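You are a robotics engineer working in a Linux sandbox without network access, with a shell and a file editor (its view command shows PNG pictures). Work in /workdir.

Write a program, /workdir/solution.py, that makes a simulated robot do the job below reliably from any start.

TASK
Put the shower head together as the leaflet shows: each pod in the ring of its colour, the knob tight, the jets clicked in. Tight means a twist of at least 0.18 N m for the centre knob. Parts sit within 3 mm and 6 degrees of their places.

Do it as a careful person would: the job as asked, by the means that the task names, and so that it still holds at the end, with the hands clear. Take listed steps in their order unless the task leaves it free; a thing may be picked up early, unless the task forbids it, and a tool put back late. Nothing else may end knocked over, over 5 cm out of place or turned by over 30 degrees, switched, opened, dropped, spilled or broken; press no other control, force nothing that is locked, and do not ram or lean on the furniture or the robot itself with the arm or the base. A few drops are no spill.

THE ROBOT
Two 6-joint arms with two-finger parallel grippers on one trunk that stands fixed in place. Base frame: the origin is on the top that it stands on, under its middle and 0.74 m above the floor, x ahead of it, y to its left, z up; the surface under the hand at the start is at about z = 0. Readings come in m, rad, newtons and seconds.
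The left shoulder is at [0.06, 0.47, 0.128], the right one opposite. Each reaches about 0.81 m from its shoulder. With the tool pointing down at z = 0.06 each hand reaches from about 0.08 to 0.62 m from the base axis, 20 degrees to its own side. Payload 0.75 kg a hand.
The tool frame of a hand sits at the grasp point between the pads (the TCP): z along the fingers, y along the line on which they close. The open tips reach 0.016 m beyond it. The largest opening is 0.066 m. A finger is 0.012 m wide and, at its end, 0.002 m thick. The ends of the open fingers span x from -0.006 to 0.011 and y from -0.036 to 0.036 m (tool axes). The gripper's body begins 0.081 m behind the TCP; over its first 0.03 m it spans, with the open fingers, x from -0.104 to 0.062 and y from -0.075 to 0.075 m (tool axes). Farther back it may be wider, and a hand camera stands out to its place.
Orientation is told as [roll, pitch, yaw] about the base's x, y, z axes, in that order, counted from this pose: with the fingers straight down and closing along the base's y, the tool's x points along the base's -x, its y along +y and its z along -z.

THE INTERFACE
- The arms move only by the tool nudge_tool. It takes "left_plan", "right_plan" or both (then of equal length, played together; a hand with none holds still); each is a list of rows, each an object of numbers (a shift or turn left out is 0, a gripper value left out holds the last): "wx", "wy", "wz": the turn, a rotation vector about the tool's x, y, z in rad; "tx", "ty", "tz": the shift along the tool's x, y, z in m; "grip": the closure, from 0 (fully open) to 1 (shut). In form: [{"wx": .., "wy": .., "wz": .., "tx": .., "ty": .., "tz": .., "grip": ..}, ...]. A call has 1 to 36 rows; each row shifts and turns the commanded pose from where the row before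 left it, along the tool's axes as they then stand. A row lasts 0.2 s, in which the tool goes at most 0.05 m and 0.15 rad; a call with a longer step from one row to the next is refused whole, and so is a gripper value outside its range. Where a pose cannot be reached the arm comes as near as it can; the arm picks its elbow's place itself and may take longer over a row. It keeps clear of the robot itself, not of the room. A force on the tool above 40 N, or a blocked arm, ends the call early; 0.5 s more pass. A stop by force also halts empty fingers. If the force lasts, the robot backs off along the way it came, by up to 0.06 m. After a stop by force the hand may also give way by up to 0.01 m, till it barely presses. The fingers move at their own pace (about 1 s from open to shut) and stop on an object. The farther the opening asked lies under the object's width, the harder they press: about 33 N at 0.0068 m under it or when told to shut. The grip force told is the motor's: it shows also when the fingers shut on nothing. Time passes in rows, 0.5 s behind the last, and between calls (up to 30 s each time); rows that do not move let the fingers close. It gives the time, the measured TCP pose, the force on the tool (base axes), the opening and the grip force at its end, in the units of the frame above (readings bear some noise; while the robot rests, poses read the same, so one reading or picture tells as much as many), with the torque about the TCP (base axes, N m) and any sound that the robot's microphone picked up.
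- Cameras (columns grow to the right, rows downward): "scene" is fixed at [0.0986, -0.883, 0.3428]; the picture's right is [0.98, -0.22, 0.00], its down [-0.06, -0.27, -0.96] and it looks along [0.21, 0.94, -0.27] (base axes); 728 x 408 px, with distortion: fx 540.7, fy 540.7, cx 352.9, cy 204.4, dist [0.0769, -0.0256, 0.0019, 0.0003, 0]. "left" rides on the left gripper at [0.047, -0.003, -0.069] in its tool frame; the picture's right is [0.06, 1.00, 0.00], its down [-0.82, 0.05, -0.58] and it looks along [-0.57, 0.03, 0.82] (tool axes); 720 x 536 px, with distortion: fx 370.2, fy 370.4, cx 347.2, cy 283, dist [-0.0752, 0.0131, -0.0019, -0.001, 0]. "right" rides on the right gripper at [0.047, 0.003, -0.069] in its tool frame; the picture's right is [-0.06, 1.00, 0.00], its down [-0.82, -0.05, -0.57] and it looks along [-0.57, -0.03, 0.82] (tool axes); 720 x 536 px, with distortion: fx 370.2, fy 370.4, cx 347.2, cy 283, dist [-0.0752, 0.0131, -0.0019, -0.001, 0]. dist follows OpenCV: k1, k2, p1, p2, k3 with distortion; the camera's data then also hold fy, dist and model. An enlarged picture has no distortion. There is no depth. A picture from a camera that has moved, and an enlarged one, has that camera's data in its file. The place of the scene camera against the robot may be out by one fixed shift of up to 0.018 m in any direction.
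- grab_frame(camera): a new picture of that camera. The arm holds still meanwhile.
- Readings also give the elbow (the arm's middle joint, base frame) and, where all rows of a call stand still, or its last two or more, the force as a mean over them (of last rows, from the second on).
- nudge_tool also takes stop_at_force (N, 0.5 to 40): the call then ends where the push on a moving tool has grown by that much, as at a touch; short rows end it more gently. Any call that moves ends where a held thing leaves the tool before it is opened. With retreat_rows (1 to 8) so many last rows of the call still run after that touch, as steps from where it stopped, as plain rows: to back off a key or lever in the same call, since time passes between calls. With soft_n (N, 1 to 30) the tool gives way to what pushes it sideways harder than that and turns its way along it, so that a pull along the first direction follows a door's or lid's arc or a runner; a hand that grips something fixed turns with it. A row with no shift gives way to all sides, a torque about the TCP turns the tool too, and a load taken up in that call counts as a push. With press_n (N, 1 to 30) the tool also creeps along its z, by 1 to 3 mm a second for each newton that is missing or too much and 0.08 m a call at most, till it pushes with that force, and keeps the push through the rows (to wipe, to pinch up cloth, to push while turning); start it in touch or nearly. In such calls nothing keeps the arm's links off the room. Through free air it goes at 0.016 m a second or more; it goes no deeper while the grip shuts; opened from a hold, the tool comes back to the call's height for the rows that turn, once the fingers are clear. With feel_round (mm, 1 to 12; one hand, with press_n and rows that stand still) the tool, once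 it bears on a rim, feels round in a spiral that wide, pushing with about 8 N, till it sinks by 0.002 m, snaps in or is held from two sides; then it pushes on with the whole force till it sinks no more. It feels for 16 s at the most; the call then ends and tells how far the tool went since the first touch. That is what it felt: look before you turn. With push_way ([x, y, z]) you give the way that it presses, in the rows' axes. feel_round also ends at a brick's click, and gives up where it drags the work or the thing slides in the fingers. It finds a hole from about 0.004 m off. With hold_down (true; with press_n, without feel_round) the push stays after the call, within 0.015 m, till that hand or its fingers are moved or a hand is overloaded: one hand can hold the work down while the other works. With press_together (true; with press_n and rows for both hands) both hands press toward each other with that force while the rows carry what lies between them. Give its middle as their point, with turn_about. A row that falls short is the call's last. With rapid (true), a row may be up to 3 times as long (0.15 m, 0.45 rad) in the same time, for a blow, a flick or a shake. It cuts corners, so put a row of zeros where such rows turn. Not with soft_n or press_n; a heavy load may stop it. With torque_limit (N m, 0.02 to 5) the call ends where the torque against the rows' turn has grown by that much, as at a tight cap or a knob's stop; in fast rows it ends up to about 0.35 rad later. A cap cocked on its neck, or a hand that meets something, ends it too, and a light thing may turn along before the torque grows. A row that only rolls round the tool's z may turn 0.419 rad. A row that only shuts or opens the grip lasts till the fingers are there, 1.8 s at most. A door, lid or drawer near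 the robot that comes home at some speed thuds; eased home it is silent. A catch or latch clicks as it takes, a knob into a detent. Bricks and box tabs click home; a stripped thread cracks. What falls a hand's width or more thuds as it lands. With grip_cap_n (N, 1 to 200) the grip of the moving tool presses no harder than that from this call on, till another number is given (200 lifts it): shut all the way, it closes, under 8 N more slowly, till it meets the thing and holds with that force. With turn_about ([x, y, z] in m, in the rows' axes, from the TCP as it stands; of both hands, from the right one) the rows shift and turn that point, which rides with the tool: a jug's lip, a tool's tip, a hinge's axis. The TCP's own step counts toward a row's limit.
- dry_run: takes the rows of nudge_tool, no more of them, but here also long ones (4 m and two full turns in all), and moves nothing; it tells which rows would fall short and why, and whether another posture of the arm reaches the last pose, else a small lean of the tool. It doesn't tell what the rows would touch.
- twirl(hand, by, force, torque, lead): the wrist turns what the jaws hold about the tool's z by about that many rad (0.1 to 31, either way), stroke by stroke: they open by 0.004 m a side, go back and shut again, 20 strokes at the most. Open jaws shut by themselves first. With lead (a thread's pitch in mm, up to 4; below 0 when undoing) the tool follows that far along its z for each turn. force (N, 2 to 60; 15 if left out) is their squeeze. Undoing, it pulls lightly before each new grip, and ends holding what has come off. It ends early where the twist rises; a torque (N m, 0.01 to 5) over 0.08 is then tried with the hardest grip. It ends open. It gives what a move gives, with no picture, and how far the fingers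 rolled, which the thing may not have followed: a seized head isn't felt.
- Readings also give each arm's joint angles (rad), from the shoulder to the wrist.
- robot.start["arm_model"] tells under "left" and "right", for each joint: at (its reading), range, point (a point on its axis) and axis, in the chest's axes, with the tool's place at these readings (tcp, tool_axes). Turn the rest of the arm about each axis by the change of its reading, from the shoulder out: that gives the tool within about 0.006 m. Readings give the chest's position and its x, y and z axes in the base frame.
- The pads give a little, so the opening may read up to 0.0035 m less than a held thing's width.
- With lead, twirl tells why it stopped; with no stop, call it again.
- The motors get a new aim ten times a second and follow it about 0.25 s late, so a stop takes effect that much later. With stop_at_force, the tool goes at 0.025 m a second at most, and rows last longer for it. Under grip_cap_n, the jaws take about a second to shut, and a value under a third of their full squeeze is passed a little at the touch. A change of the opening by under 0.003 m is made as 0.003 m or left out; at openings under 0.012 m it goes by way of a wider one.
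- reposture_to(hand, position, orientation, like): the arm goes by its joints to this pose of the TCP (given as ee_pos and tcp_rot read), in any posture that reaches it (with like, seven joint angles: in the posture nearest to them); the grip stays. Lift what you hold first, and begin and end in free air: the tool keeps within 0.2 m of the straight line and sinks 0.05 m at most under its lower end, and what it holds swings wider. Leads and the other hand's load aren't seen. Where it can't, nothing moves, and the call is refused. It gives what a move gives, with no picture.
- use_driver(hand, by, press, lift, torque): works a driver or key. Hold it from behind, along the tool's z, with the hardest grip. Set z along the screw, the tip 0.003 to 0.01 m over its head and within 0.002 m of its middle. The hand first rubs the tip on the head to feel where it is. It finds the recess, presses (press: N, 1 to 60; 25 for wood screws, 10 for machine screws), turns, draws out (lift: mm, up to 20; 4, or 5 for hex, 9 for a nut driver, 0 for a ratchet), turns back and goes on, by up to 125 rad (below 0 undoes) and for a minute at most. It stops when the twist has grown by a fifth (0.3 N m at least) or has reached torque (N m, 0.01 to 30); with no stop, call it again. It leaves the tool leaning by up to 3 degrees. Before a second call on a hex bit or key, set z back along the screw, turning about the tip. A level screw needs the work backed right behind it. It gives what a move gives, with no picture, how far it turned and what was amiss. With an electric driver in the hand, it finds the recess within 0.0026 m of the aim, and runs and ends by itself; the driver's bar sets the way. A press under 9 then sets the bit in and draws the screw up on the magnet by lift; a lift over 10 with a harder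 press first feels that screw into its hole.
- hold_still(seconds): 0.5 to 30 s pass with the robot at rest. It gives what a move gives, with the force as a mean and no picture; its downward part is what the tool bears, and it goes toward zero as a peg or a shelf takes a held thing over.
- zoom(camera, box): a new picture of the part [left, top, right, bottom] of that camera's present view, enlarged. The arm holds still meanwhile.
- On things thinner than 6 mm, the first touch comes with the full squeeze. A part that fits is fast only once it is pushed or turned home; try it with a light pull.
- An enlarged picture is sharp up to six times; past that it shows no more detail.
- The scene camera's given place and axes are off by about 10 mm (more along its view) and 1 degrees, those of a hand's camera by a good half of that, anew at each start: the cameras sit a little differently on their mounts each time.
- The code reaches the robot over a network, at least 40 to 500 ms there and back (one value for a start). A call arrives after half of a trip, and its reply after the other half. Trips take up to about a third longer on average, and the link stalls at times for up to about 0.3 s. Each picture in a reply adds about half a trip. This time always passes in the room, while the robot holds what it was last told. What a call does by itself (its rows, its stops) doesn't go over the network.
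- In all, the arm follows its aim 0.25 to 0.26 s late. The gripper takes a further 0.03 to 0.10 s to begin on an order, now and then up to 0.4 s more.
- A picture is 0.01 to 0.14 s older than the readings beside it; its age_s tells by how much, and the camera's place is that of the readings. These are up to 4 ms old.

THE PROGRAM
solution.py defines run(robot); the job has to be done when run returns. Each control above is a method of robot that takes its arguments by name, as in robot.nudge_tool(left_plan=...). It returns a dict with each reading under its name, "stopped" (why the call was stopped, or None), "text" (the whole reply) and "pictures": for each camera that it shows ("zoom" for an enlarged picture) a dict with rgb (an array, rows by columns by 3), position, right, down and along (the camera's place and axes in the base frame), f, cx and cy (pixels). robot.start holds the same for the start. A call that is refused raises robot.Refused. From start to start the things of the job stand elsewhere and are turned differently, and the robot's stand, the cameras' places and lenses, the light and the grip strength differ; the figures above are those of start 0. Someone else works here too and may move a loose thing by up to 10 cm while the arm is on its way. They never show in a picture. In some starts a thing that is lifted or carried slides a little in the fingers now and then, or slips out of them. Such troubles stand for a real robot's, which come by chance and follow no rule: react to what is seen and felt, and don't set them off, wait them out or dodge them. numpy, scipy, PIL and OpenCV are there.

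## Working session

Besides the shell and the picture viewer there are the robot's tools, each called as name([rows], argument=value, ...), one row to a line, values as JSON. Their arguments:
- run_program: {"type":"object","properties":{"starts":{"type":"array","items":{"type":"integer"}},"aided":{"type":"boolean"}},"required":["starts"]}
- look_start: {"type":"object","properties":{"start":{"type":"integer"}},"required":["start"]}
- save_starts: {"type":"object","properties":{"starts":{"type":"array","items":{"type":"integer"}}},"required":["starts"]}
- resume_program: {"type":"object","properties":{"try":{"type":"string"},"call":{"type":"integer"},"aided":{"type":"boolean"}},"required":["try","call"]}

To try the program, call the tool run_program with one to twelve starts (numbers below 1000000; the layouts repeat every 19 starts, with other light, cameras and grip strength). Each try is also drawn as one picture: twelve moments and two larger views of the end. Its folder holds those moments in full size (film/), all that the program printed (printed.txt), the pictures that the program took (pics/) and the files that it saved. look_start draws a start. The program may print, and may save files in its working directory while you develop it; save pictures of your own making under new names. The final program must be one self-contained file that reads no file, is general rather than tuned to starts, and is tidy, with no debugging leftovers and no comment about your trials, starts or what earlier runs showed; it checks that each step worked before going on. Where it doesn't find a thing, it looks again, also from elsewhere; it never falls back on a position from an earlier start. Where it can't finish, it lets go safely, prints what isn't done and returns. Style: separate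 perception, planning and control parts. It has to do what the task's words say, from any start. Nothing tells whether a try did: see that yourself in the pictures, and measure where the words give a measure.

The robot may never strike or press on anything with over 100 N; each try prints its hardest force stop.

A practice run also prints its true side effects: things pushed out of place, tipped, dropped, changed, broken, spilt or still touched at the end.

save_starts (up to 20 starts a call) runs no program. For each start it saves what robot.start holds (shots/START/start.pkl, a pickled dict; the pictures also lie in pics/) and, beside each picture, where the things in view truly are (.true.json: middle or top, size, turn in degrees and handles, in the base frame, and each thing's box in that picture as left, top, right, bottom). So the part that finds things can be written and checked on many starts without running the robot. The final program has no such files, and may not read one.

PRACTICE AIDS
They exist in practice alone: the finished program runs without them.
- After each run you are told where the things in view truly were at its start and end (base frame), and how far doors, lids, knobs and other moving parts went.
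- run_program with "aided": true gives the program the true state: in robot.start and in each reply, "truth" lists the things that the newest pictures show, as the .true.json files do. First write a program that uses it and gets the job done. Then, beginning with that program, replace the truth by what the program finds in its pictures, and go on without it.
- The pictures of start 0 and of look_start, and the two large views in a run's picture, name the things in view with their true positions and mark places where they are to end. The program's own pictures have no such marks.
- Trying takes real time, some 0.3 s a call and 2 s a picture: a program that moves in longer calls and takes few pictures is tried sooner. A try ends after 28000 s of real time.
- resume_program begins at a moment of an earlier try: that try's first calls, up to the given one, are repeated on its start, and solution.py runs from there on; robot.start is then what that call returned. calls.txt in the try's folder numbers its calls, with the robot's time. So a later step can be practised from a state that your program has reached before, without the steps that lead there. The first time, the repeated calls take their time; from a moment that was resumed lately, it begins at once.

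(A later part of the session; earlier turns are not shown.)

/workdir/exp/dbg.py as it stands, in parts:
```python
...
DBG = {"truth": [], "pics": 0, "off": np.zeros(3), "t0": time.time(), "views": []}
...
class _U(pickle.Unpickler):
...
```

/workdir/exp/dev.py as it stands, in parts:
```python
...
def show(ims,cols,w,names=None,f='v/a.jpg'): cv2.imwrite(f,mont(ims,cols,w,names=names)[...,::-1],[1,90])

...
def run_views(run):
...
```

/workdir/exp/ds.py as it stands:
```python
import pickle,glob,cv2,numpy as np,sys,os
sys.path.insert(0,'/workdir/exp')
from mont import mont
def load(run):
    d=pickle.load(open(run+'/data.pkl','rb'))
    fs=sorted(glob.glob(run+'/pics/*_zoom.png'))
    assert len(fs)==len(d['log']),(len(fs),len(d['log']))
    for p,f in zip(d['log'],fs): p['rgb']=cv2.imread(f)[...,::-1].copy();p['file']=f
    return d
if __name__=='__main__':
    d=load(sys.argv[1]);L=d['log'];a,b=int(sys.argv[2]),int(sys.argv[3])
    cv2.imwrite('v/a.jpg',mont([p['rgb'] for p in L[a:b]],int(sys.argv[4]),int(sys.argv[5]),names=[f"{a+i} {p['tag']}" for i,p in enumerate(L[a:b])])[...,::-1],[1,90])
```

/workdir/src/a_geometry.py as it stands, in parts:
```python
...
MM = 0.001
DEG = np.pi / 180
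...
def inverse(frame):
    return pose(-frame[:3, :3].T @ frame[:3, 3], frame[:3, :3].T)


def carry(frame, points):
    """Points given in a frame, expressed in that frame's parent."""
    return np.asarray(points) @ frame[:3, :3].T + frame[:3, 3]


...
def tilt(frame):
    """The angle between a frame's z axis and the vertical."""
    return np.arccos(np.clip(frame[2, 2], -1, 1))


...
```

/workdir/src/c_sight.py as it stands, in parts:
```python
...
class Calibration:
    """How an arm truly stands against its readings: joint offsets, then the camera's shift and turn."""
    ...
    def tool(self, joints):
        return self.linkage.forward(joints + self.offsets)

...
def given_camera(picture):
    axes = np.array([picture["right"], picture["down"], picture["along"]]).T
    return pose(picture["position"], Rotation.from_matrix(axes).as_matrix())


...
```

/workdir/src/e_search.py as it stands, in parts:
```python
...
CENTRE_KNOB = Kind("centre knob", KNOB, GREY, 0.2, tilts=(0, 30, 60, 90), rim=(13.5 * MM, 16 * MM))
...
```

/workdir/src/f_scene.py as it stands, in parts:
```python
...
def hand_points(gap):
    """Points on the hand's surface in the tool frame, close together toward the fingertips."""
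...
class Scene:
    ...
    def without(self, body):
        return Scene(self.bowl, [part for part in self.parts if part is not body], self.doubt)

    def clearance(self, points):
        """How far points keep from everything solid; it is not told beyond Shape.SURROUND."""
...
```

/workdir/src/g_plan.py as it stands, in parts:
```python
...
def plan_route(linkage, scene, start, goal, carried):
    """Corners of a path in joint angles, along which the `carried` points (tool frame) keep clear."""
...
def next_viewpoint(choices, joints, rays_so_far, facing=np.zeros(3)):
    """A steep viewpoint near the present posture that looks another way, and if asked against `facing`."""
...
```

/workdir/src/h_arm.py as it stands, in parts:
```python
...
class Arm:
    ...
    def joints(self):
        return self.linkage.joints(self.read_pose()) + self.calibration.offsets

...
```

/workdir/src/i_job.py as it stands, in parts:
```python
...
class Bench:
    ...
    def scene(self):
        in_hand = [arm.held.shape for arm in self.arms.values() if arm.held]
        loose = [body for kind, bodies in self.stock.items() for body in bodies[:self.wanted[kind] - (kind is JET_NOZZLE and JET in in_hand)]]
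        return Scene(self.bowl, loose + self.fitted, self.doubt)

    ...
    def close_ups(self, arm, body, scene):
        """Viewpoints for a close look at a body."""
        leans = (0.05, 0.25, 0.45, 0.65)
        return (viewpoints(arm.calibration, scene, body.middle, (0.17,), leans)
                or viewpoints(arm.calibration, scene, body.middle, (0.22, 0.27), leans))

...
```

```bash
cd /workdir && cat src/c_sight.py src/d_calib.py src/e_search.py
```

```text
# =============================================================================
# Perception: pictures
# =============================================================================

class Calibration:
    """How an arm truly stands against its readings: joint offsets, then the camera's shift and turn."""

    SPREAD = np.r_[np.full(6, 2 * DEG), np.full(3, 6 * MM), np.full(3, 0.5 * DEG)]

    def __init__(self, linkage, mount):
        self.linkage, self.given_mount = linkage, mount
        self.errors = np.zeros(12)

    @property
    def offsets(self):
        return self.errors[:6]

    @property
    def mount(self):
        return pose(self.given_mount[:3, 3] + self.errors[6:9], turn(self.errors[9:]) @ self.given_mount[:3, :3])

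    def tool(self, joints):
        return self.linkage.forward(joints + self.offsets)

    def camera(self, joints):
        return self.tool(joints) @ self.mount


def given_camera(picture):
    axes = np.array([picture["right"], picture["down"], picture["along"]]).T
    return pose(picture["position"], Rotation.from_matrix(axes).as_matrix())


def finger_corners(gap):
    """The corners of each finger in the tool frame."""
    one = np.array([(x, gap / 2 + y, z) for z, xs, ys in ((0.016, (-0.0023, 0.0083), (0, 0.0015)),
                                                         (-0.06, (-0.025, 0.0265), (0.005, 0.030)))
                    for x in xs for y in ys])
    return one, one * (1, -1, 1)


class View:
    """An enlarged picture of a hand camera, with the arm's joint readings."""

    DIRECTIONS = 12
    FAINT = 0.012
    TONES = np.array([[0.3, 0.5, 0.2], [1.2, -1.2, 0.0], [0.5, 0.5, -1.0]], np.float32)

    def __init__(self, picture, calibration, gap):
        self.calibration, self.gap = calibration, gap
        self.joints = calibration.linkage.joints(given_camera(picture) @ inverse(calibration.given_mount))
        self.focal, self.centre = picture["f"], np.array([picture["cx"], picture["cy"]])
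        tones = cv2.transform(np.log(picture["rgb"].astype(np.float32) + 20), self.TONES)
        self.tones = cv2.GaussianBlur(tones, (0, 0), 1.0)
        self.layers = {}
        self.update()
        self.open = np.ones(tones.shape[:2], np.uint8)
        for corners in finger_corners(gap):
            self.blot_out(carry(self.tool, corners))
        self.open = cv2.erode(self.open, np.ones((3, 3), np.uint8), iterations=int(self.focal / 120), borderValue=1)
        self.open[[0, -1]] = self.open[:, [0, -1]] = 0

    def update(self):
        """Take up the calibration as it now stands."""
        self.tool = self.calibration.tool(self.joints)
        self.camera = self.tool @ self.calibration.mount
        self.eye = self.camera[:3, 3]

    def blot_out(self, points):
        """Leave out what lies within the outline of these points."""
        if ((points - self.eye) @ self.camera[:3, 2]).min() > 0:
            cv2.fillConvexPoly(self.open, cv2.convexHull(self.project(points).astype(np.int32)), 0)

    def cropped(self, point, radius):
        """The part of the picture round a point."""
        reach = int(radius * self.scale(point))
        corner = np.clip(self.project(point).astype(int) - reach, 0, np.array(self.open.shape[::-1]) - 8)
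        window = np.s_[corner[1]:corner[1] + 2 * reach, corner[0]:corner[0] + 2 * reach]
        part = copy.copy(self)
        vars(part).pop("edge_pixels", None)
        part.centre, part.layers = self.centre - corner, {}
        part.tones, part.open = self.tones[window].copy(), np.pad(self.open[window][1:-1, 1:-1], 1)
        return part

    def project(self, points):
        local = (points - self.eye) @ self.camera[:3, :3]
        return self.focal * local[..., :2] / np.maximum(local[..., 2:], MM) + self.centre

    def rays(self, pixels):
        flat = (pixels - self.centre) / self.focal
        return unit(np.concatenate([flat, np.ones_like(flat[..., :1])], axis=-1) @ self.camera[:3, :3].T)

    def on_level(self, pixels, height):
        rays = self.rays(pixels)
        return self.eye + rays * (height - self.eye[2]) / np.minimum(rays[..., 2:], -1e-3)

    def scale(self, point):
        """Pixels to the metre at a point."""
        return self.focal / max((point - self.eye) @ self.camera[:3, 2], MM)

    def at(self, image, pixels):
        columns, rows = np.clip(np.round(pixels), 0, np.array(image.shape[1::-1]) - 1).astype(int).T
        return image[rows.T, columns.T]

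    def shows(self, points):
        return self.at(self.open, self.project(points)) > 0

    def trace(self, edges):
        """Where edges fall in the picture, and their normals there."""
        pixels = self.project(edges.points)
        along = unit(self.project(edges.points + edges.tangents * 0.1 * MM) - pixels)
        return pixels, along[:, ::-1] * (1, -1)

    def clearness(self, slope):
        """How surely a slope of tone is an edge, from 0 to 1."""
        return slope**2 / (slope**2 + self.FAINT**2)

    def direction(self, normals):
        return np.round(np.arctan2(normals[:, 1], normals[:, 0]) / np.pi * self.DIRECTIONS).astype(int) % self.DIRECTIONS

    @cached_property
    def edge_pixels(self):
        """The pixels on edges, as rows, columns, directions across the edge, and clearness."""
        across, down = (cv2.Sobel(self.tones, cv2.CV_32F, *order, scale=1 / 8) for order in ((1, 0), (0, 1)))
        a, b = (across**2 - down**2).sum(axis=2), 2 * (across * down).sum(axis=2)
        slope, angle = np.hypot(a, b) ** 0.5, np.arctan2(b, a) / 2
        rows, columns = np.indices(slope.shape, np.float32)
        sides = [cv2.remap(slope, columns + k * np.cos(angle), rows + k * np.sin(angle), cv2.INTER_LINEAR) for k in (-1, 1)]
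        rows, columns = np.nonzero((slope >= np.maximum(*sides)) & (slope > self.FAINT / 2) & (self.open > 0))
        return rows, columns, angle[rows, columns], self.clearness(slope[rows, columns])

    def edge_layers(self, cell):
        """For each direction, a map of the picture's edges in cells of so many pixels."""
        if cell not in self.layers:
            rows, columns, angles, strength = self.edge_pixels
            layers = np.zeros((self.DIRECTIONS, *(np.array(self.open.shape) // cell + 1)), np.float32)
            for k, layer in enumerate(layers):
                aligned = np.exp(-(wrap(angles - k * np.pi / self.DIRECTIONS, np.pi) / (16 * DEG)) ** 2)
                np.maximum.at(layer, (rows // cell, columns // cell), strength * aligned)
                layer[:] = np.minimum(2 * cv2.GaussianBlur(layer, (0, 0), 0.8), 1)
                layer -= cv2.blur(layer, (11, 11)) / 2
            self.layers[cell] = layers
        return self.layers[cell]

    def votes(self, edges, cell, reach):
        """How well the edges match when shifted by up to `reach` cells each way."""
        layers = self.edge_layers(cell)
        pixels, normals = self.trace(edges)
        total = np.zeros((2 * reach + 1, 2 * reach + 1), np.float32)
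        for k, (column, row) in zip(self.direction(normals), ((pixels + 0.5) // cell - reach).astype(int)):
            window = layers[k, max(row, 0):max(row + len(total), 0), max(column, 0):max(column + len(total), 0)]
            top, left = max(-row, 0), max(-column, 0)
            total[top:top + window.shape[0], left:left + window.shape[1]] += window
        return total

    def nearest_edges(self, pixels, normals, spread):
        """For each pixel, the way along its normal to the likeliest edge, and that edge's worth."""
        reach = int(2.5 * spread) + 3
        steps = np.arange(-reach, reach + 1)
        line = pixels[:, None] + normals[:, None] * steps[:, None]
        aside = 1.2 * normals[:, None, ::-1] * (1, -1)
        left, middle, right = (cv2.remap(self.tones, (line + k * aside).astype(np.float32), None, cv2.INTER_LINEAR,
                                         borderMode=cv2.BORDER_REPLICATE) for k in (-1, 0, 1))
        profile = (left + middle + right) / 3
        slope = np.linalg.norm(profile[:, 2:] - profile[:, :-2], axis=2) / 2
        crosswise = np.linalg.norm(left - right, axis=2)[:, 2:-2] / 2.4
        before, peak, after = slope[:, :-2], slope[:, 1:-1], slope[:, 2:]
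        ways = steps[2:-2] + np.clip((after - before) / (2 * (2 * peak - before - after) + 1e-9), -0.5, 0.5)
        worth = (peak >= np.maximum(before, after)) * self.clearness(np.maximum(peak - 1.5 * crosswise, 0))
        worth *= np.exp(-(ways / spread) ** 2 / 2)
        best = np.arange(len(pixels)), worth.argmax(axis=1)
        return ways[best], worth[best]


# =============================================================================
# Perception: fitting a shape to pictures
# =============================================================================

OUTLINE, MARKS, KEY = ("outline",), ("marks",), ("key",)
ALL_EDGES = OUTLINE + MARKS + KEY


@dataclass
class Body:
    """A shape at a pose."""

    shape: Shape
    frame: np.ndarray
    score: float = 0.0

    @property
    def middle(self):
        return carry(self.frame, self.shape.middle)

    @property
    def axis(self):
        return self.frame[:3, 2]

    def moved(self, change):
        """Shifted by change[:3] and turned about its middle by change[3:]."""
        axes = turn(change[3:]) @ self.frame[:3, :3]
        return body_at(self.shape, self.middle + change[:3], axes)

    def hides(self, points, eye):
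        back = inverse(self.frame)
        return self.shape.hides(carry(back, points), carry(back, eye))

    def spun(self, angle):
        return Body(self.shape, self.frame @ pose(axes=turn(UP * angle)))

    def edges(self, view, kinds, covers=()):
        """The edges of these kinds, in the shape's frame, that the view should show."""
        eye = carry(inverse(self.frame), view.eye)
        edges = sum((self.shape.outline(eye) if kind == "outline" else getattr(self.shape, kind) for kind in kinds), NO_EDGES)
        points = carry(self.frame, edges.points)
        seen = view.shows(points) & ~self.shape.hides(edges.points, eye)
        for cover in covers:
            seen &= ~cover.hides(points, view.eye)
        return edges[seen]


def body_at(shape, middle, axes=np.eye(3)):
    return Body(shape, pose(middle - axes @ shape.middle, axes))


@dataclass
class Matches:
    """Points of a shape, each paired with an edge line in one view."""

    view: View
    points: np.ndarray
    pixels: np.ndarray
    normals: np.ndarray
    worth: np.ndarray

    def misses(self, frame):
        """The weighted distances from the lines, in metres at the body."""
        gaps = ((self.view.project(carry(frame, self.points)) - self.pixels) * self.normals).sum(axis=1)
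        return gaps * np.sqrt(self.worth) / self.view.scale(frame[:3, 3])


def match(body, view, spread, kinds=ALL_EDGES, covers=()):
    edges = body.edges(view, kinds, covers)
    pixels, normals = view.trace(edges.carried(body.frame))
    ways, worth = np.zeros((2, len(edges)))
    if len(edges):
        ways, worth = view.nearest_edges(pixels, normals, max(spread * view.scale(body.middle), 0.8))
    return Matches(view, edges.points, pixels + ways[:, None] * normals, normals, worth)


def edge_worth(body, views, kinds=ALL_EDGES, covers=()):
    """How well the views bear out each of a body's edge points, from 0 to 1."""
    return np.concatenate([match(body, view, 0.3 * MM, kinds, covers).worth for view in views])


def agreement(body, views, kinds=ALL_EDGES, covers=()):
    worth = edge_worth(body, views, kinds, covers)
    return worth.sum() / (len(worth) + 10)


def refine(body, views, spreads, kinds=ALL_EDGES, covers=(), tilting=True):
    """Draw a body onto the edges near it, looking as far as `spreads` says (mm) in each round."""
    units = np.r_[np.ones(3), np.full(3, 1 / body.shape.radius)]
    free = np.array([True, True, True, tilting, tilting, True])
    for spread in spreads:
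        matches = [match(body, view, spread * MM, kinds, covers) for view in views]

        def misses(change):
            frame = body.moved(change * units).frame
            return np.concatenate([found.misses(frame) for found in matches])

        now = misses(np.zeros(6))
        slopes = np.array([(misses(step * 1e-5) - now) / 1e-5 for step in np.eye(6)[free]])
        change = np.zeros(6)
        change[free] = -np.linalg.solve(slopes @ slopes.T + 0.02 * np.eye(free.sum()), slopes @ now)
        moved = body.moved(np.clip(change, -5 * spread * MM, 5 * spread * MM) * units)
        if kinds == OUTLINE:
            moved = body_at(body.shape, moved.middle, turn(np.cross(body.axis, moved.axis)) @ body.frame[:3, :3])
        body = moved
    return body


def best_shifts(bodies, views, shifts, cell, kinds=OUTLINE, covers=()):
    """Each body (they share one middle) moved by the shift that matches best; the best of them first."""
    middle = bodies[0].middle
    sizes = [max(int(round(cell * view.scale(middle))), 1) for view in views]
    moves = [np.round((view.project(middle + shifts) - view.project(middle)) / size).astype(int)
             for view, size in zip(views, sizes)]
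    results = []
    for body in bodies:
        total, count = np.zeros(len(shifts)), 10
        for view, size, cells in zip(views, sizes, moves):
            edges = body.edges(view, kinds, covers).carried(body.frame)
            reach = min(np.abs(cells).max(), 150)
            total += view.at(view.votes(edges, size, reach), cells + reach)
            count += len(edges)
        results.append(Body(body.shape, shifted(body.frame, shifts[total.argmax()]), total.max() / count))
    return sorted(results, key=lambda body: -body.score)


def spun_to_marks(body, views, covers=()):
    """The body turned about its axis to where its marks match best."""
    shape = body.shape
    if not shape.period:
        return body
    cell = shape.step / 6
    spins = np.arange(-shape.period / 2, shape.period / 2, cell / np.hypot(*shape.marks.points[:, :2].T).max())
    total = np.zeros(len(spins))
    for view in views:
        size = max(int(round(cell * view.scale(body.middle))), 1)
        layers = view.edge_layers(size)
        for k, spin in enumerate(spins):
            pixels, normals = view.trace(shape.marks.carried(body.spun(spin).frame))
            columns, rows = np.clip((pixels + 0.5) // size, 0, np.array(layers.shape[:0:-1]) - 1).astype(int).T
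            total[k] += layers[view.direction(normals), rows, columns].sum()
    return body.spun(spins[total.argmax()])


def spun_to_key(body, views):
    """Of the turns that keep the marks in place, the one where the key shows."""
    if not len(body.shape.key):
        return body
    choices = [body.spun(spin) for spin in np.arange(0, 2 * np.pi - 0.01, body.shape.period)]
    return max(choices, key=lambda choice: edge_worth(choice, views, KEY).sum())


def finish_fit(body, views, covers=(), tilting=True, key_known=False):
    """From a rough pose to a fine one: the outline first, then the marks and the key."""
    coarse = max(body.shape.radius / MM / 17, 1.0)
< truncated lines 332-345 >
... these tilts (degrees)."""
    return [axes_along(np.r_[way, np.cos(slant * DEG)]) for slant in tilts
            for way in circle(np.sin(slant * DEG), max(int(14 * np.sin(slant * DEG) + 2), 1) if slant % 180 else 1)]


def fit_anyhow(shape, views, near, reach, tilts, covers=()):
    """The best fit of a shape within reach of a point, lying at any of these tilts."""
    cell = max(shape.radius / 20, 0.6 * MM)
    shifts = shift_grid(reach, cell, np.arange(-0.012, 0.0121, cell))
    guesses = best_shifts([body_at(shape, near, axes) for axes in attitudes(tilts)], views, shifts, cell, covers=covers)
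    fits = [finish_fit(guess, views, covers) for guess in guesses[:4]]
    best = max(fits, key=lambda body: evidence(body, views, covers))
    if 180 in tilts:
        flipped = finish_fit(best.moved(np.r_[0, 0, 0, best.frame[:3, 0] * np.pi]), views, covers)
        best = max(best, flipped, key=lambda body: evidence(body, views, covers))
    return best


def evidence(body, views, covers=()):
    """Edges that are there speak for a pose, and those that are missing against it."""
    return (edge_worth(body, views, ALL_EDGES, covers) - 0.3).sum()


# =============================================================================
# Perception: calibrating the arms on the plates and the bowl
# =============================================================================

BOARD_TOP = 12 * MM


class Sighting:
    """A plate or the bowl as one view has it, however far that view's own pose may be out."""

    def __init__(self, shape, view, near, doubt):
        ray = unit(near - view.eye)
        shifts = shift_grid(doubt, 1.5 * MM) @ axes_along(ray).T
        guesses = [best_shifts([body_at(shape, near + ray * depth, axes) for axes in attitudes((0, 12))], [view], shifts, 1.5 * MM)[0]
                   for depth in np.arange(-0.03, 0.031, 0.006)]
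        fits = [finish_fit(guess, [view]) for guess in sorted(guesses, key=lambda body: -body.score)[:4]]
        self.view, self.shape, self.body = view, shape, max(fits, key=lambda body: body.score)
        self.matches = match(self.body, view, 0.25 * MM)

    def agrees(self, other):
        return (apart(self.body.middle, other.body.middle) < 0.035
                and self.body.frame[:3, 0] @ other.body.frame[:3, 0] > np.cos(14 * DEG))

    def misses(self, frame):
        """How far the edges lie from the thing at this pose; their root sum of squares is the mean in mm."""
        return self.matches.misses(frame) / MM / np.sqrt(self.matches.worth.sum())


def in_accord(sightings):
    """The largest group of sightings that show a thing clearly and in much the same pose."""
    clear = [sighting for sighting in sightings if sighting.body.score > 0.5]
    return max(([other for other in clear if other.agrees(sighting)] for sighting in clear), key=len, default=[])


def adjust(sightings):
    """Fit the arms' errors and the things' poses to sightings; the bowl stands level on the board.

    Returns the things by their shapes, and each sighting's misfit.
    """
    calibrations = list(dict.fromkeys(sighting.view.calibration for sighting in sightings))
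    guesses = {sighting.shape: sighting.body for sighting in reversed(sightings)}

    def apply(values):
        for k, calibration in enumerate(calibrations):
            calibration.errors = values[12 * k:12 * k + 12]
        for sighting in sightings:
            sighting.view.update()
        changes = values[12 * len(calibrations):].reshape(-1, 6)
        return {shape: body.moved(change) for (shape, body), change in zip(guesses.items(), changes)}

    def misses(values):
        things = apply(values)
        doubts = [0.01 * calibration.errors / Calibration.SPREAD for calibration in calibrations]
        if BOWL in things:
            doubts.append(0.01 * np.r_[things[BOWL].axis[:2] / (0.1 * DEG), (things[BOWL].frame[2, 3] - BOARD_TOP) / MM])
        return np.concatenate([sighting.misses(things[sighting.shape].frame) for sighting in sightings] + doubts)

    start = np.concatenate([calibration.errors for calibration in calibrations] + [np.zeros(6 * len(guesses))])
    things = apply(least_squares(misses, start, x_scale=0.01, max_nfev=30).x)
    return things, np.array([np.linalg.norm(sighting.misses(things[sighting.shape].frame)) * MM for sighting in sightings])


# =============================================================================
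# Perception: telling the parts apart, and searching the table for them
# =============================================================================

WORK_AREA = np.array([(0.10, -0.54), (0.56, 0.40)])
ANY_TILT = (0, 30, 60, 90, 120, 150, 180)


@dataclass(frozen=True)
class Kind:
    """A sort of part.

    `hue` is its redness and yellowness; `shade` is 1 for white and -1 for black.
    Shiny parts are better told by their `rim`, a radius and a height.
    """

    name: str
    shape: Shape
    hue: tuple
    hue_range: float
    shade: int = 0
    tilts: tuple = ANY_TILT
    rim: tuple = ()

    def hue_likeness(self, tones):
        return np.exp(-(np.linalg.norm(tones[..., 1:] - self.hue, axis=-1) / self.hue_range) ** 4)

    def likeness(self, tones, background):
        """How much tones look like this kind, standing out from their background."""
        difference = tones - background
        likeness = self.hue_likeness(tones) * np.minimum(np.linalg.norm(difference, axis=-1) / 0.25, 1)
        return likeness * np.clip(1 + (self.shade * difference[..., 0] - 0.05) / 0.15 * abs(self.shade), 0, 1)


GREY = (0.04, 0.03)
BODY = Kind("shower head body", BOWL, GREY, 0.2, tilts=(0,), rim=(50 * MM, 39 * MM))
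FLOW_LIMITER = Kind("flow limiter", LIMITER, (-0.42, 0.2), 0.27)
MINERAL_POD = Kind("white pod", POD, GREY, 0.17, shade=1)
CARBON_POD = Kind("black pod", POD, GREY, 0.17, shade=-1)
CLAY_POD = Kind("brown pod", POD, (0.52, 0.46), 0.24)
CHANNEL = Kind("channel plate", CHANNEL_PLATE, (-0.5, -0.62), 0.4, tilts=(0, 12))
MASSAGE_ROTOR = Kind("rotor", ROTOR, (0.56, 0.8), 0.32, tilts=(0, 15, 30))
SPRAY = Kind("spray plate", SPRAY_PLATE, GREY, 0.17, shade=1, tilts=(0, 12))
CENTRE_KNOB = Kind("centre knob", KNOB, GREY, 0.2, tilts=(0, 30, 60, 90), rim=(13.5 * MM, 16 * MM))
JET_NOZZLE = Kind("jet", JET, (-0.68, -0.25), 0.33)


def background_of(view, radius):
    """The tones that the picture would have without things of this radius."""
    height, width = view.open.shape
    shrink = max(radius * view.focal / view.eye[2] / 3, 1)
    small = cv2.resize(view.tones, None, fx=1 / shrink, fy=1 / shrink, interpolation=cv2.INTER_AREA)
    hidden = cv2.resize(view.open, small.shape[1::-1], interpolation=cv2.INTER_NEAREST) == 0
    small[hidden] = np.median(small[~hidden], axis=0)
    offset = np.array([-3, 1.5, 1.5], np.float32)
    coded = cv2.medianBlur(np.clip((small + offset) * 80, 0, 255).astype(np.uint8), 19)
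    return cv2.resize(coded.astype(np.float32) / 80 - offset, (width, height))


def patch_map(kind, views, points, free):
    """Over a grid of points, how far the views show a patch of this kind's colour and size."""
    size = kind.shape.girth / (points[0, 1, 0] - points[0, 0, 0])
    total, weight = np.zeros((2, *free.shape))
    for view in views:
        pixels = view.project(points).astype(np.float32)
        seen = cv2.remap(view.open, pixels, None, cv2.INTER_NEAREST) * free * -view.rays(pixels)[..., 2] ** 3
        likeness = kind.likeness(view.tones, background_of(view, kind.shape.girth)).astype(np.float32)
        likeness = cv2.remap(likeness, pixels, None, cv2.INTER_LINEAR) * seen
        total += ndimage.gaussian_filter(likeness, 0.5 * size) - ndimage.gaussian_filter(likeness, 1.5 * size)
        weight += ndimage.gaussian_filter(seen, 0.5 * size)
    return total / (weight + 0.5)


def circle_votes(view, radius, height, points):
    """Over a grid of points, how much of a level circle about each the view shows."""
    rows, columns, angles, strength = view.edge_pixels
    pixels = np.c_[columns, rows].astype(float)
    places = view.on_level(pixels, height)[:, :2]
    along = view.on_level(pixels + np.c_[-np.sin(angles), np.cos(angles)], height)[:, :2] - places
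    cell = points[0, 1, 0] - points[0, 0, 0]
    lengths = np.tile(np.minimum(np.linalg.norm(along, axis=1), cell) * strength, 2)
    inward = np.vstack([unit(along), -unit(along)])[:, ::-1] * (1, -1)
    centres = (np.vstack([places, places]) + radius * inward - points[0, 0, :2]) / cell + 0.5
    sectors = np.zeros((8, *points.shape[:2]))
    within = ((centres > 0) & (centres < points.shape[1::-1])).all(axis=1)
    sector = (np.arctan2(*inward[within].T) // (np.pi / 4)).astype(int) % 8
    np.add.at(sectors, (sector, *centres[within, ::-1].astype(int).T), lengths[within])
    blur = 0.1 * radius / cell
    return np.minimum(ndimage.gaussian_filter(sectors, (0, blur, blur)) * 8 * blur**2 / radius, 1).mean(axis=0)


def rim_map(kind, views, points, free):
    """Over a grid of points, how far the views show this kind's rim, standing on the table or the board."""
    radius, height = kind.rim
    total, weight = np.zeros((2, *free.shape))
    for view in views:
        votes = np.maximum(*(circle_votes(view, radius, height + floor, points) for floor in (0, BOARD_TOP)))
        total += ndimage.maximum_filter(votes**3, 5)
        weight += view.shows(points)
    return ndimage.gaussian_filter(total / (ndimage.gaussian_filter(weight, 8) + 1), 1) * free * 2


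def likely_places(kind, views, count, taken=lambda points: False):
    """Where on the table the views suggest a thing of this kind, the likeliest first."""
    cell = min(kind.shape.girth / (8 if kind.rim else 4), 4 * MM)
    xs, ys = (np.arange(low, high, cell) for low, high in WORK_AREA.T)
    points = np.stack(np.meshgrid(xs, ys, [kind.shape.height / 2 + BOARD_TOP * 0.7]), axis=-1)[:, :, 0]
    free = ~np.broadcast_to(taken(points), points.shape[:2])
    places = []
    for make_map in [rim_map] * bool(kind.rim) + [patch_map] * (kind is not BODY):
        score = make_map(kind, views, points, free)
        peaks = (score == ndimage.maximum_filter(score, int(2 * kind.shape.girth / cell) + 1)) & (score > 0.05)
        best = points[peaks][np.argsort(-score[peaks])[:count]]
        places += [place for place in best if all(apart(place, other) > kind.shape.girth for other in places)]
    return places


def colour_match(kind, body, views):
    """How much the picture within a fitted body looks like this kind, from 0 to 1."""
    shape = body.shape
    inside = carry(body.frame, np.vstack([np.c_[circle(radius * 0.85, 8), np.full(8, height)] for radius, height in shape.walls[::2]]))
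    around = body.middle + np.c_[circle(shape.radius * 2.2, 16), np.zeros(16)]
    shares = []
    for view in views:
        if view.shows(inside).any() and view.shows(around).any():
            tones = view.at(view.tones, view.project(inside[view.shows(inside)]))
            background = np.median(view.at(view.tones, view.project(around[view.shows(around)])), axis=0)
            shares.append(kind.likeness(tones, background).mean())
    return np.mean(shares) if shares else 0.0


def conviction(kind, body, views):
    return body.score * np.sqrt(colour_match(kind, body, views))


def rough_fit(kind, views, place, reach):
    """A fit near a place, from the three views that show it largest; scored by edges and colour."""
    showing = sorted((view for view in views if view.shows(place[None])[0]), key=lambda view: -view.scale(place))
    near = [view.cropped(place, 1.5 * kind.shape.radius + kind.shape.girth + reach) for view in showing[:3]]
    if not near:
        return body_at(kind.shape, place)
    body = fit_anyhow(kind.shape, near, place, reach, kind.tilts)
    body.score = conviction(kind, body, near)
    return body


def take_stock(wanted, views):
    """For each kind, rough fits at its likely places, the most convincing first.  `wanted` tells how many there are."""
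    stock, settled = {}, []

    def taken(points):
        return np.any([np.zeros(points.shape[:2], bool)] + [np.linalg.norm(points[..., :2] - body.middle[:2], axis=-1)
                                                           < body.shape.girth + 3 * MM for body in settled], axis=0)

    for kind in sorted(wanted, key=lambda kind: (kind.hue == GREY and kind is not SPRAY, -kind.shade)):
        places = likely_places(kind, views, wanted[kind] + (3 if kind.hue == GREY else 1), taken)
        fits = [rough_fit(kind, views, place, max(0.5 * kind.shape.girth, 10 * MM)) for place in places]
        stock[kind] = sorted((body for body in fits if body.score > 0.1), key=lambda body: -body.score)
        settled += [body for body in stock[kind][:wanted[kind]] if body.score > 0.4]
    return stock


def ring_centres(bowl, views):
    """Where each pod belongs in the bowl's frame: the small ring is the limiter's, the others go by colour."""
    small, *large = np.roll(circle(RING_CIRCLE, 4), 2, axis=0)
    tones = []
    for centre in large:
        crest = carry(bowl.frame, np.c_[centre + circle(12.8 * MM, 24), np.full(24, 12 * MM)])
        tones.append(np.median(np.vstack([view.at(view.tones, view.project(crest))[view.shows(crest) & ~bowl.hides(crest, view.eye)]
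                                          for view in views]), axis=0))
    white, black, brown = max(permutations(range(3)), key=lambda k: tones[k[0]][0] - tones[k[1]][0] + 2 * tones[k[2]][1:].sum())
    return {FLOW_LIMITER: small, MINERAL_POD: large[white], CARBON_POD: large[black], CLAY_POD: large[brown]}


def fit_in_hand(held, view):
    """Where a held part truly sits, in the tool frame; it may have slid, or swung about the line between the pads."""
    closing, pinch = view.tool[:3, 1], carry(view.tool, (0, 0, 14 * MM))
    fits = []
    for swing, reach in [(0, 1.6), (0, 3.2), *product((0, -8, 8, -16, 16, -28, 28, -45, 45), (7,))]:
        swung = Body(held.shape, pose(pinch, turn(closing * swing * DEG)) @ pose(-pinch) @ view.tool @ held.frame)
        shifts = shift_grid(reach * MM, 0.2 * MM)[:, [0, 2, 1]] @ view.tool[:3, :3].T
        fits.append(finish_fit(best_shifts([swung], [view], shifts, 0.25 * MM)[0], [view], key_known=True))
    between_pads = [body for body in fits if abs((body.middle - pinch) @ closing) < MM] or fits
    best = max(between_pads, key=lambda body: evidence(body, [view]))
    return Body(held.shape, inverse(view.tool) @ best.frame, best.score)


def refit(body, views, covers):
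    """A level body that may have been nudged a little."""
    moved = best_shifts([body], views, shift_grid(6 * MM, 0.4 * MM), 0.4 * MM, ALL_EDGES, covers)[0]
    moved = refine(moved, views, (0.7, 0.5), OUTLINE, covers, tilting=False)
    moved = max((moved.spun(spin) for spin in np.arange(-6, 6.1, 0.5) * DEG), key=lambda body: evidence(body, views, covers))
    moved = refine(moved, views, (0.4, 0.3, 0.2), ALL_EDGES, covers, tilting=False)
    return Body(body.shape, moved.frame, agreement(moved, views, ALL_EDGES, covers))
```

```bash
cd /workdir && sed -n 625,640p runs/016_start4/calls.txt; cat exp/dev.py; ls runs/016_start4/pics | head; ls runs/016_start4/film; cut -c1-200 runs/016_start4/printed.txt | sed -n 260,400p | grep -v "lower \["
```

```text
625 2019.0 s nudge_tool
626 2019.4 s zoom
627 2023.5 s nudge_tool
628 2027.2 s nudge_tool
629 2027.7 s zoom
630 2029.3 s nudge_tool
631 2030.6 s reposture_to
632 2034.2 s nudge_tool
633 2034.6 s zoom
634 2038.6 s nudge_tool
635 2039.0 s zoom
636 2047.0 s nudge_tool
637 2047.5 s zoom
638 2055.5 s nudge_tool
639 2063.7 s nudge_tool
640 2066.8 s nudge_tool
import sys,glob,time,pickle,os
sys.path.insert(0,'/workdir/exp')
for _f in sorted(glob.glob('/workdir/src/[a-z]_*.py')): exec(compile(open(_f).read(),_f,'exec'))
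exec(open('/workdir/exp/dbg.py').read())
from ds import load,mont
np.set_printoptions(precision=2,suppress=True,linewidth=200)
RUNS=['runs/006_start14']+['runs/007_start%d'%k for k in(0,1,2,3,5,9,11,13,15,16)]
def cals(d):
    return {h:Calibration(Linkage(d['start']['arm_model'][h],np.array(d['start']['chest position'])),d['mount'][h]) for h in('left','right')}
def views(d,C,tag,side=None):
    out=[]
    for p in d['log']:
        if p['tag']==tag and side in(None,p['side']):
            v=View(p,C[p['side']],p['gap']);v.p=p;v.rgb=p['rgb'];out.append(v)
    return out
def truth(p,name,near=None):
    t=[t for t in p['truth'] if t['name']==name]
    if not t: return None
    return t[0] if near is None else min(t,key=lambda t:apart(t['centre'],near))
def draw(view,bodies,k=1,mask=True,**which):
    im=cv2.resize(view.rgb,None,fx=k,fy=k,interpolation=cv2.INTER_CUBIC)
    if mask:
        c,_=cv2.findContours(cv2.resize(view.open,None,fx=k,fy=k,interpolation=0),cv2.RETR_LIST,cv2.CHAIN_APPROX_SIMPLE);cv2.drawContours(im,c,-1,(255,0,255),1)
    for b in bodies:
        m=match(b,view,0.3*MM,**which)
        for (u,v),w in zip((view.project(carry(b.frame,m.points))+.5)*k-.5,m.worth):
            cv2.circle(im,(int(u*16),int(v*16)),20,(0,255,0) if w>0.4 else (255,0,0),-1,cv2.LINE_AA,4)
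    return im
def show(ims,cols,w,names=None,f='v/a.jpg'): cv2.imwrite(f,mont(ims,cols,w,names=names)[...,::-1],[1,90])

def calibrated(r):
    d=load(r);C=cals(d);o=pickle.load(open('/workdir/exp/cals.pkl','rb'))[r]
    for h in C: C[h].errors=o['err'][h]
    d['off']=carry(o['plates']['spray plate'],SPRAY_PLATE.middle)-truth(d['log'][12],'spray plate')['centre'];d['plates']=o['plates']
    return d,C
def run_views(run):
    st=pickle.load(open(run+'/start.pkl','rb'));P=[]
    with open(run+'/views.pkl','rb') as f:
        while True:
            try: P.append(pickle.load(f))
            except EOFError: break
    fs=sorted(glob.glob(run+'/pics/*_zoom.png'),key=lambda f:int(os.path.basename(f).split('_')[0]))
    L={h:Linkage(st['arm_model'][h],np.array(st['chest position'])) for h in('left','right')};C={}
    def get(k,shared=False):
        """picture number as logged (p26 -> 26)"""
        p=P[k-1];p['rgb']=cv2.imread(fs[k-1])[...,::-1].copy()
        c=C.get(p['side']) if shared else None
        if c is None:
            c=Calibration(L[p['side']],p['mount']);c.errors=p['errors'].copy()
            if shared: C[p['side']]=c
        v=View(p,c,p['gap']);v.p=p;v.rgb=p['rgb'];return v
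    get.n=len(P);get.files=len(fs);get.P=P;get.L=L
    return get
1000_zoom.json
1000_zoom.png
1010_zoom.json
1010_zoom.png
1014_zoom.json
1014_zoom.png
1021_zoom.json
1021_zoom.png
1023_zoom.json
1023_zoom.png
00_0s.png
01_50s.png
02_150s.png
03_265s.png
04_430s.png
05_829s.png
06_1028s.png
07_1404s.png
08_1741s.png
09_2158s.png
10_2958s.png
11_3254s.png
[348 p70]    bowl 0.71 [ 0.49  0.69 -0.45] 1.36 heading 0.71
[348 p70] seat check jet score 0.63 col 0.64 [442.55 -92.51  57.53] tilt 1.0 | truth off [ 0.55 -0.51 -2.47] tilt 0
[348 p70]    off seat [0.62 0.74 0.85] 0.78
[350 p70]     line_up [ 2.35  2.13 -1.  ] yaw 0.43 elbow 0.83
[351 p70]     line_up [ 0.51  0.83 -0.98] yaw 0.34 elbow 0.85
[352 p70]     line_up [ 1.25  0.88 -0.09] yaw 0.55 elbow 0.84
[353 p70]     line_up [0.86 0.92 0.31] yaw 0.32 elbow 0.84
[354 p70]     line_up [ 1.24  1.09 -0.18] yaw 0.45 elbow 0.84
[355 p70]     line_up [ 0.58  1.35 -0.78] yaw 0.61 elbow 0.84
[356 p70]     line_up [ 1.06  0.59 -0.79] yaw 0.33 elbow 0.84
[357 p70]    EXP on [1.21 0.35 1.7 ] roll 0.886/0.893 [-1.0, 0.4, 3.1] [-0.06, 0.11, 0.02] gap 0.0 []
[358 p70]    EXP press 2 [2.38 2.85 1.24] roll 0.874/0.886 [-5.6, -5.3, 7.3] [0.0, -0.02, 0.01] gap 0.0 []
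[359 p70]    EXP press 5 [2.55 3.73 0.48] roll 0.862/0.874 [-5.3, -6.5, 13.5] [-0.12, 0.15, 0.02] gap 0.0 []
[360 p70]    EXP press 8 [2.94 4.02 0.43] roll 0.852/0.862 [-8.4, -9.5, 18.1] [-0.06, 0.11, 0.02] gap 0.0 []
[361 p70]    EXP press 11 [3.12 4.31 0.68] roll 0.840/0.851 [-8.2, -9.7, 20.5] [-0.1, 0.2, 0.02] gap 0.0 []
[362 p70]    EXP press 14 [3.61 4.39 0.61] roll 0.830/0.839 [-10.5, -10.8, 22.3] [-0.07, 0.17, 0.0] gap 0.0 []
[363 p70]    EXP press 17 [4.   4.07 0.07] roll 0.819/0.830 [-9.7, -9.2, 25.7] [0.01, 0.17, 0.04] gap 0.0 []
[364 p70]    EXP press 20 [4.19 3.96 0.03] roll 0.809/0.819 [-6.6, -7.6, 27.1] [-0.11, 0.27, 0.03] gap 0.0 []
[365 p70]    EXP press 23 [ 4.49  4.05 -0.11] roll 0.801/0.809 [-5.2, -5.9, 29.7] [-0.09, 0.23, 0.02] gap 0.0 []
[366 p70]    EXP press 26 [ 4.59  3.95 -0.04] roll 0.793/0.800 [-6.4, -6.8, 34.1] [-0.08, 0.21, -0.01] gap 0.0 []
[367 p70]    EXP relaxed [7.86 7.49 2.2 ] roll 0.779/0.793 [-4.1, -2.6, -0.4] [0.03, -0.08, -0.04] gap 0.0 []
[372 p72]    bowl 0.80 [-0.06 -0.48  0.25] -0.04 heading 0.67
[372 p72] seat check jet score 0.70 col 0.63 [442.02 -93.78  58.09] tilt 1.3 | truth off [ 0.02 -0.78 -1.91] tilt 0
[372 p72]    off seat [ 0.11 -0.    1.16] 1.08
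```

```bash
cd /workdir && cat > exp/t21.py <<'E'
exec(open('/workdir/exp/dev.py').read())
import shutil
if not os.path.exists('runs/016_start4/start.pkl'): shutil.copy('runs/015_start4/start.pkl','runs/016_start4/start.pkl')
g=run_views('runs/016_start4')
print(g.n,g.files)
for k in range(0,4):
    p=g.P[k];L=g.L[p['side']];c=Calibration(L,p['mount']);c.errors=p['errors']
    j=L.joints(given_camera(p)@inverse(c.given_mount))
    print(p['n'],j,c.tool(j)[:3,3]/MM)
DBG['robot']=None
b=_U(open('runs/015_start4/state627.pkl','rb')).load()
a=b.arms['right'];print(a.joints,a.aim+a.calibration.offsets,a.aim_known,a.tool[:3,3]/MM)
print([ (k.name,[x.middle/MM for x in v]) for k,v in b.stock.items()])
E
python exp/t21.py; ls runs/016_start4/pics | sort -n | head -8;  ls runs/016_start4/pics | wc -l
```

```text
72 72
3 [-0.3   0.42  1.83  0.16  1.1   1.65] [ 370.84 -539.02   21.58]
7 [ 0.34  0.5   1.34 -0.03  1.29  1.4 ] [ 474.04 -329.33  113.84]
9 [ 0.41  0.16  1.89 -0.22  0.67  0.57] [ 437.34 -335.97  110.13]
11 [ 0.3   0.59  1.41  0.03  1.16 -2.84] [ 478.97 -333.86   54.32]
[ 1.18  0.79  0.93 -0.64  1.49  1.74] [ 1.2   0.75  0.92 -0.66  1.51  1.74] True [361.38 -46.51 135.73]
[('spray plate', [array([ 535.39, -135.34,    8.4 ])]), ('jet', [array([ 240.57, -160.34,   19.24]), array([ 306.88, -319.55,   18.55]), array([ 232.61, -227.42,   19.18]), array([482.48,  31.89,  17.15])]), ('centre knob', [array([ 478.64, -333.46,   18.1 ]), array([351.45, -46.18,  30.95]), array([424.01,  -9.27,  23.96]), array([362.88, -92.94,   6.86]), array([480.15, 245.66,   2.8 ])])]
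694_zoom.json
694_zoom.png
698_zoom.json
698_zoom.png
700_zoom.json
700_zoom.png
703_zoom.json
703_zoom.png
144
```

```bash
cd /workdir && cat >> exp/t21.py <<'E'
p=g.P[0];c=Calibration(L,p['mount']);c.errors=p['errors'];j=L.joints(given_camera(p)@inverse(c.given_mount))
T=c.tool(j);pts=carry(T,hand_points(0.066));print(pts.min(0)/MM,pts.max(0)/MM,180-tilt(T)/DEG,b.scene.clearance(pts)/MM)
guess=b.stock[CENTRE_KNOB][0]
ch=b.close_ups(a,guess,b.scene.without(guess))
s=next_viewpoint(ch,a.joints,[]);print(s.joints,s.tool[:3,3]/MM,180-tilt(s.tool)/DEG)
print('meas',j+c.offsets)
s2=next_viewpoint(ch,j+c.offsets,[s.ray]);print(s2.joints,s2.tool[:3,3]/MM)
print(plan_route(L,b.scene,j+c.offsets,s2.joints,hand_points(0.066)))
show([g(1).rgb,g(2).rgb,cv2.imread('runs/016_start4/film/09_2158s.png')[...,::-1]],3,600)
E
python exp/t21.py | tail -6
```

```text
3 [-0.3   0.42  1.83  0.16  1.1   1.65] [ 370.84 -539.02   21.58]
7 [ 0.34  0.5   1.34 -0.03  1.29  1.4 ] [ 474.04 -329.33  113.84]
9 [ 0.41  0.16  1.89 -0.22  0.67  0.57] [ 437.34 -335.97  110.13]
11 [ 0.3   0.59  1.41  0.03  1.16 -2.84] [ 478.97 -333.86   54.32]
[ 1.18  0.79  0.93 -0.64  1.49  1.74] [ 1.2   0.75  0.92 -0.66  1.51  1.74] True [361.38 -46.51 135.73]
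[('spray plate', [array([ 535.39, -135.34,    8.4 ])]), ('jet', [array([ 240.57, -160.34,   19.24]), array([ 306.88, -319.55,   18.55]), array([ 232.61, -227.42,   19.18]), array([482.48,  31.89,  17.15])]), ('centre knob', [array([ 478.64, -333.46,   18.1 ]), array([351.45, -46.18,  30.95]), array([424.01,  -9.27,  23.96]), array([362.88, -92.94,   6.86]), array([480.15, 245.66,   2.8 ])])]Traceback (most recent call last):
  File "/workdir/exp/t21.py", line 15, in <module>
    T=c.tool(j);pts=carry(T,hand_points(0.066));print(pts.min(0)/MM,pts.max(0)/MM,180-tilt(T)/DEG,b.scene.clearance(pts)/MM)
                                                                                                  ^^^^^^^
  File "/workdir/src/i_job.py", line 28, in scene
    in_hand = [arm.held.shape for arm in self.arms.values() if arm.held]
                                                               ^^^^^^^^
AttributeError: 'Arm' object has no attribute 'held'
```

View /workdir/v/a.jpg

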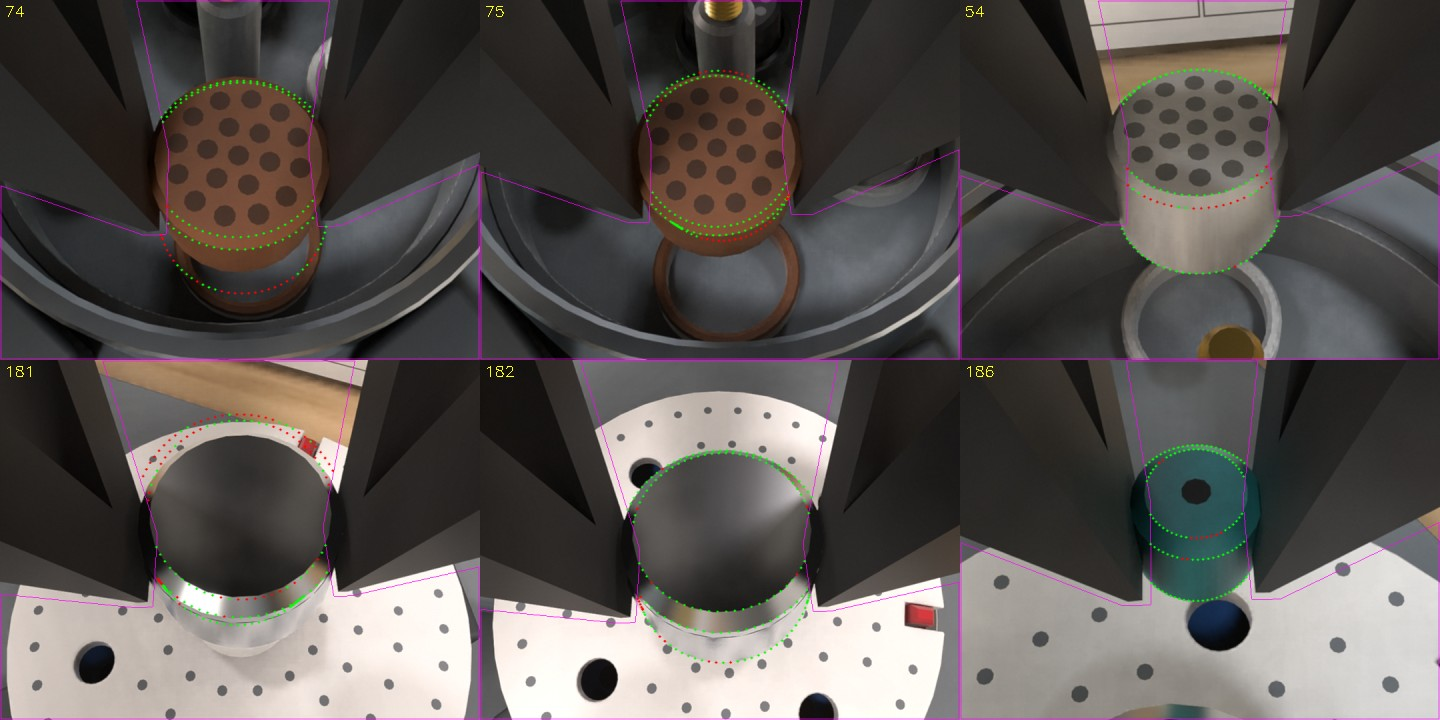

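```bash
cd /workdir && sed -i "s/^a=b.arms\['right'\];/for a in b.arms.values(): a.held=None\na=b.arms['right'];/" exp/t21.py && python exp/t21.py | tail -6
```

```text
[('spray plate', [array([ 535.39, -135.34,    8.4 ])]), ('jet', [array([ 240.57, -160.34,   19.24]), array([ 306.88, -319.55,   18.55]), array([ 232.61, -227.42,   19.18]), array([482.48,  31.89,  17.15])]), ('centre knob', [array([ 478.64, -333.46,   18.1 ]), array([351.45, -46.18,  30.95]), array([424.01,  -9.27,  23.96]), array([362.88, -92.94,   6.86]), array([480.15, 245.66,   2.8 ])])]
[ 298.27 -672.1    -1.52] [ 474.14 -484.63  226.64] 13.342620156399107 -0.2225659531664096
[ 0.48  0.54  1.31 -0.25  1.34  1.8 ] [ 470.27 -311.44  113.84] 14.323944878270595
meas [-0.29  0.42  1.83  0.13  1.09  1.61]
[ 0.51  0.22  1.83 -0.42  0.78  0.97] [ 437.24 -325.85  107.26]
[array([ 0.51,  0.22,  1.83, -0.42,  0.78,  0.97])]
```

```bash
cd /workdir && cat > exp/t22.py <<'E'
exec(open('/workdir/exp/dev.py').read())
g=run_views('runs/016_start4')
ks=[16,17,18,19,27,28,31,32,38,39,9,10]
show([g(k).rgb for k in ks],4,450,names=[str(k) for k in ks])
for k in ks: v=g(k);print(k,v.eye/MM,v.joints)
E
python exp/t22.py; grep "=====" runs/015_start7/printed.txt | cut -c1-100
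```

```text
16 [ 367.55 -168.87  173.4 ] [ 0.75  0.43  1.45  0.22  0.85 -0.4 ]
17 [ 477.99 -164.64  170.62] [ 0.59  0.8   0.87  0.48  1.48 -1.55]
18 [ 368.63 -167.57  173.15] [ 0.75  0.43  1.44  0.23  0.85 -0.4 ]
19 [ 479.24 -162.92  169.51] [ 0.59  0.81  0.85  0.48  1.49 -1.55]
27 [ 478.   -162.72  171.54] [ 0.59  0.8   0.86  0.48  1.48 -1.55]
28 [ 367.52 -167.58  172.65] [ 0.75  0.43  1.45  0.23  0.85 -0.4 ]
31 [ 478.29 -162.83  170.32] [ 0.59  0.8   0.86  0.47  1.48 -1.55]
32 [ 367.5  -167.66  172.03] [ 0.75  0.43  1.45  0.24  0.85 -0.41]
38 [ 344.55 -152.89  172.38] [0.82 0.41 1.48 0.04 0.8  0.04]
39 [ 452.82 -176.55  168.92] [ 0.6   0.67  1.08  0.48  1.28 -1.35]
9 [ 450.71 -176.17  169.01] [ 0.6   0.67  1.09  0.48  1.28 -1.35]
10 [ 360.01 -132.68  191.73] [0.83 0.57 1.17 0.04 1.15 0.04]
[95 p44] ===== flow limiter t=181 clock=126.0
[125 p50] ===== white pod t=296 clock=297.3
[177 p60] ===== black pod t=454 clock=455.9
[335 p121] ===== brown pod t=815 clock=799.2
[370 p127] ===== channel plate t=946 clock=928.6
[487 p161] ===== rotor t=1273 clock=1228.8
[543 p171] ===== spray plate t=1470 clock=1404.3
[569 p177] ===== centre knob t=1566 clock=1468.3
```

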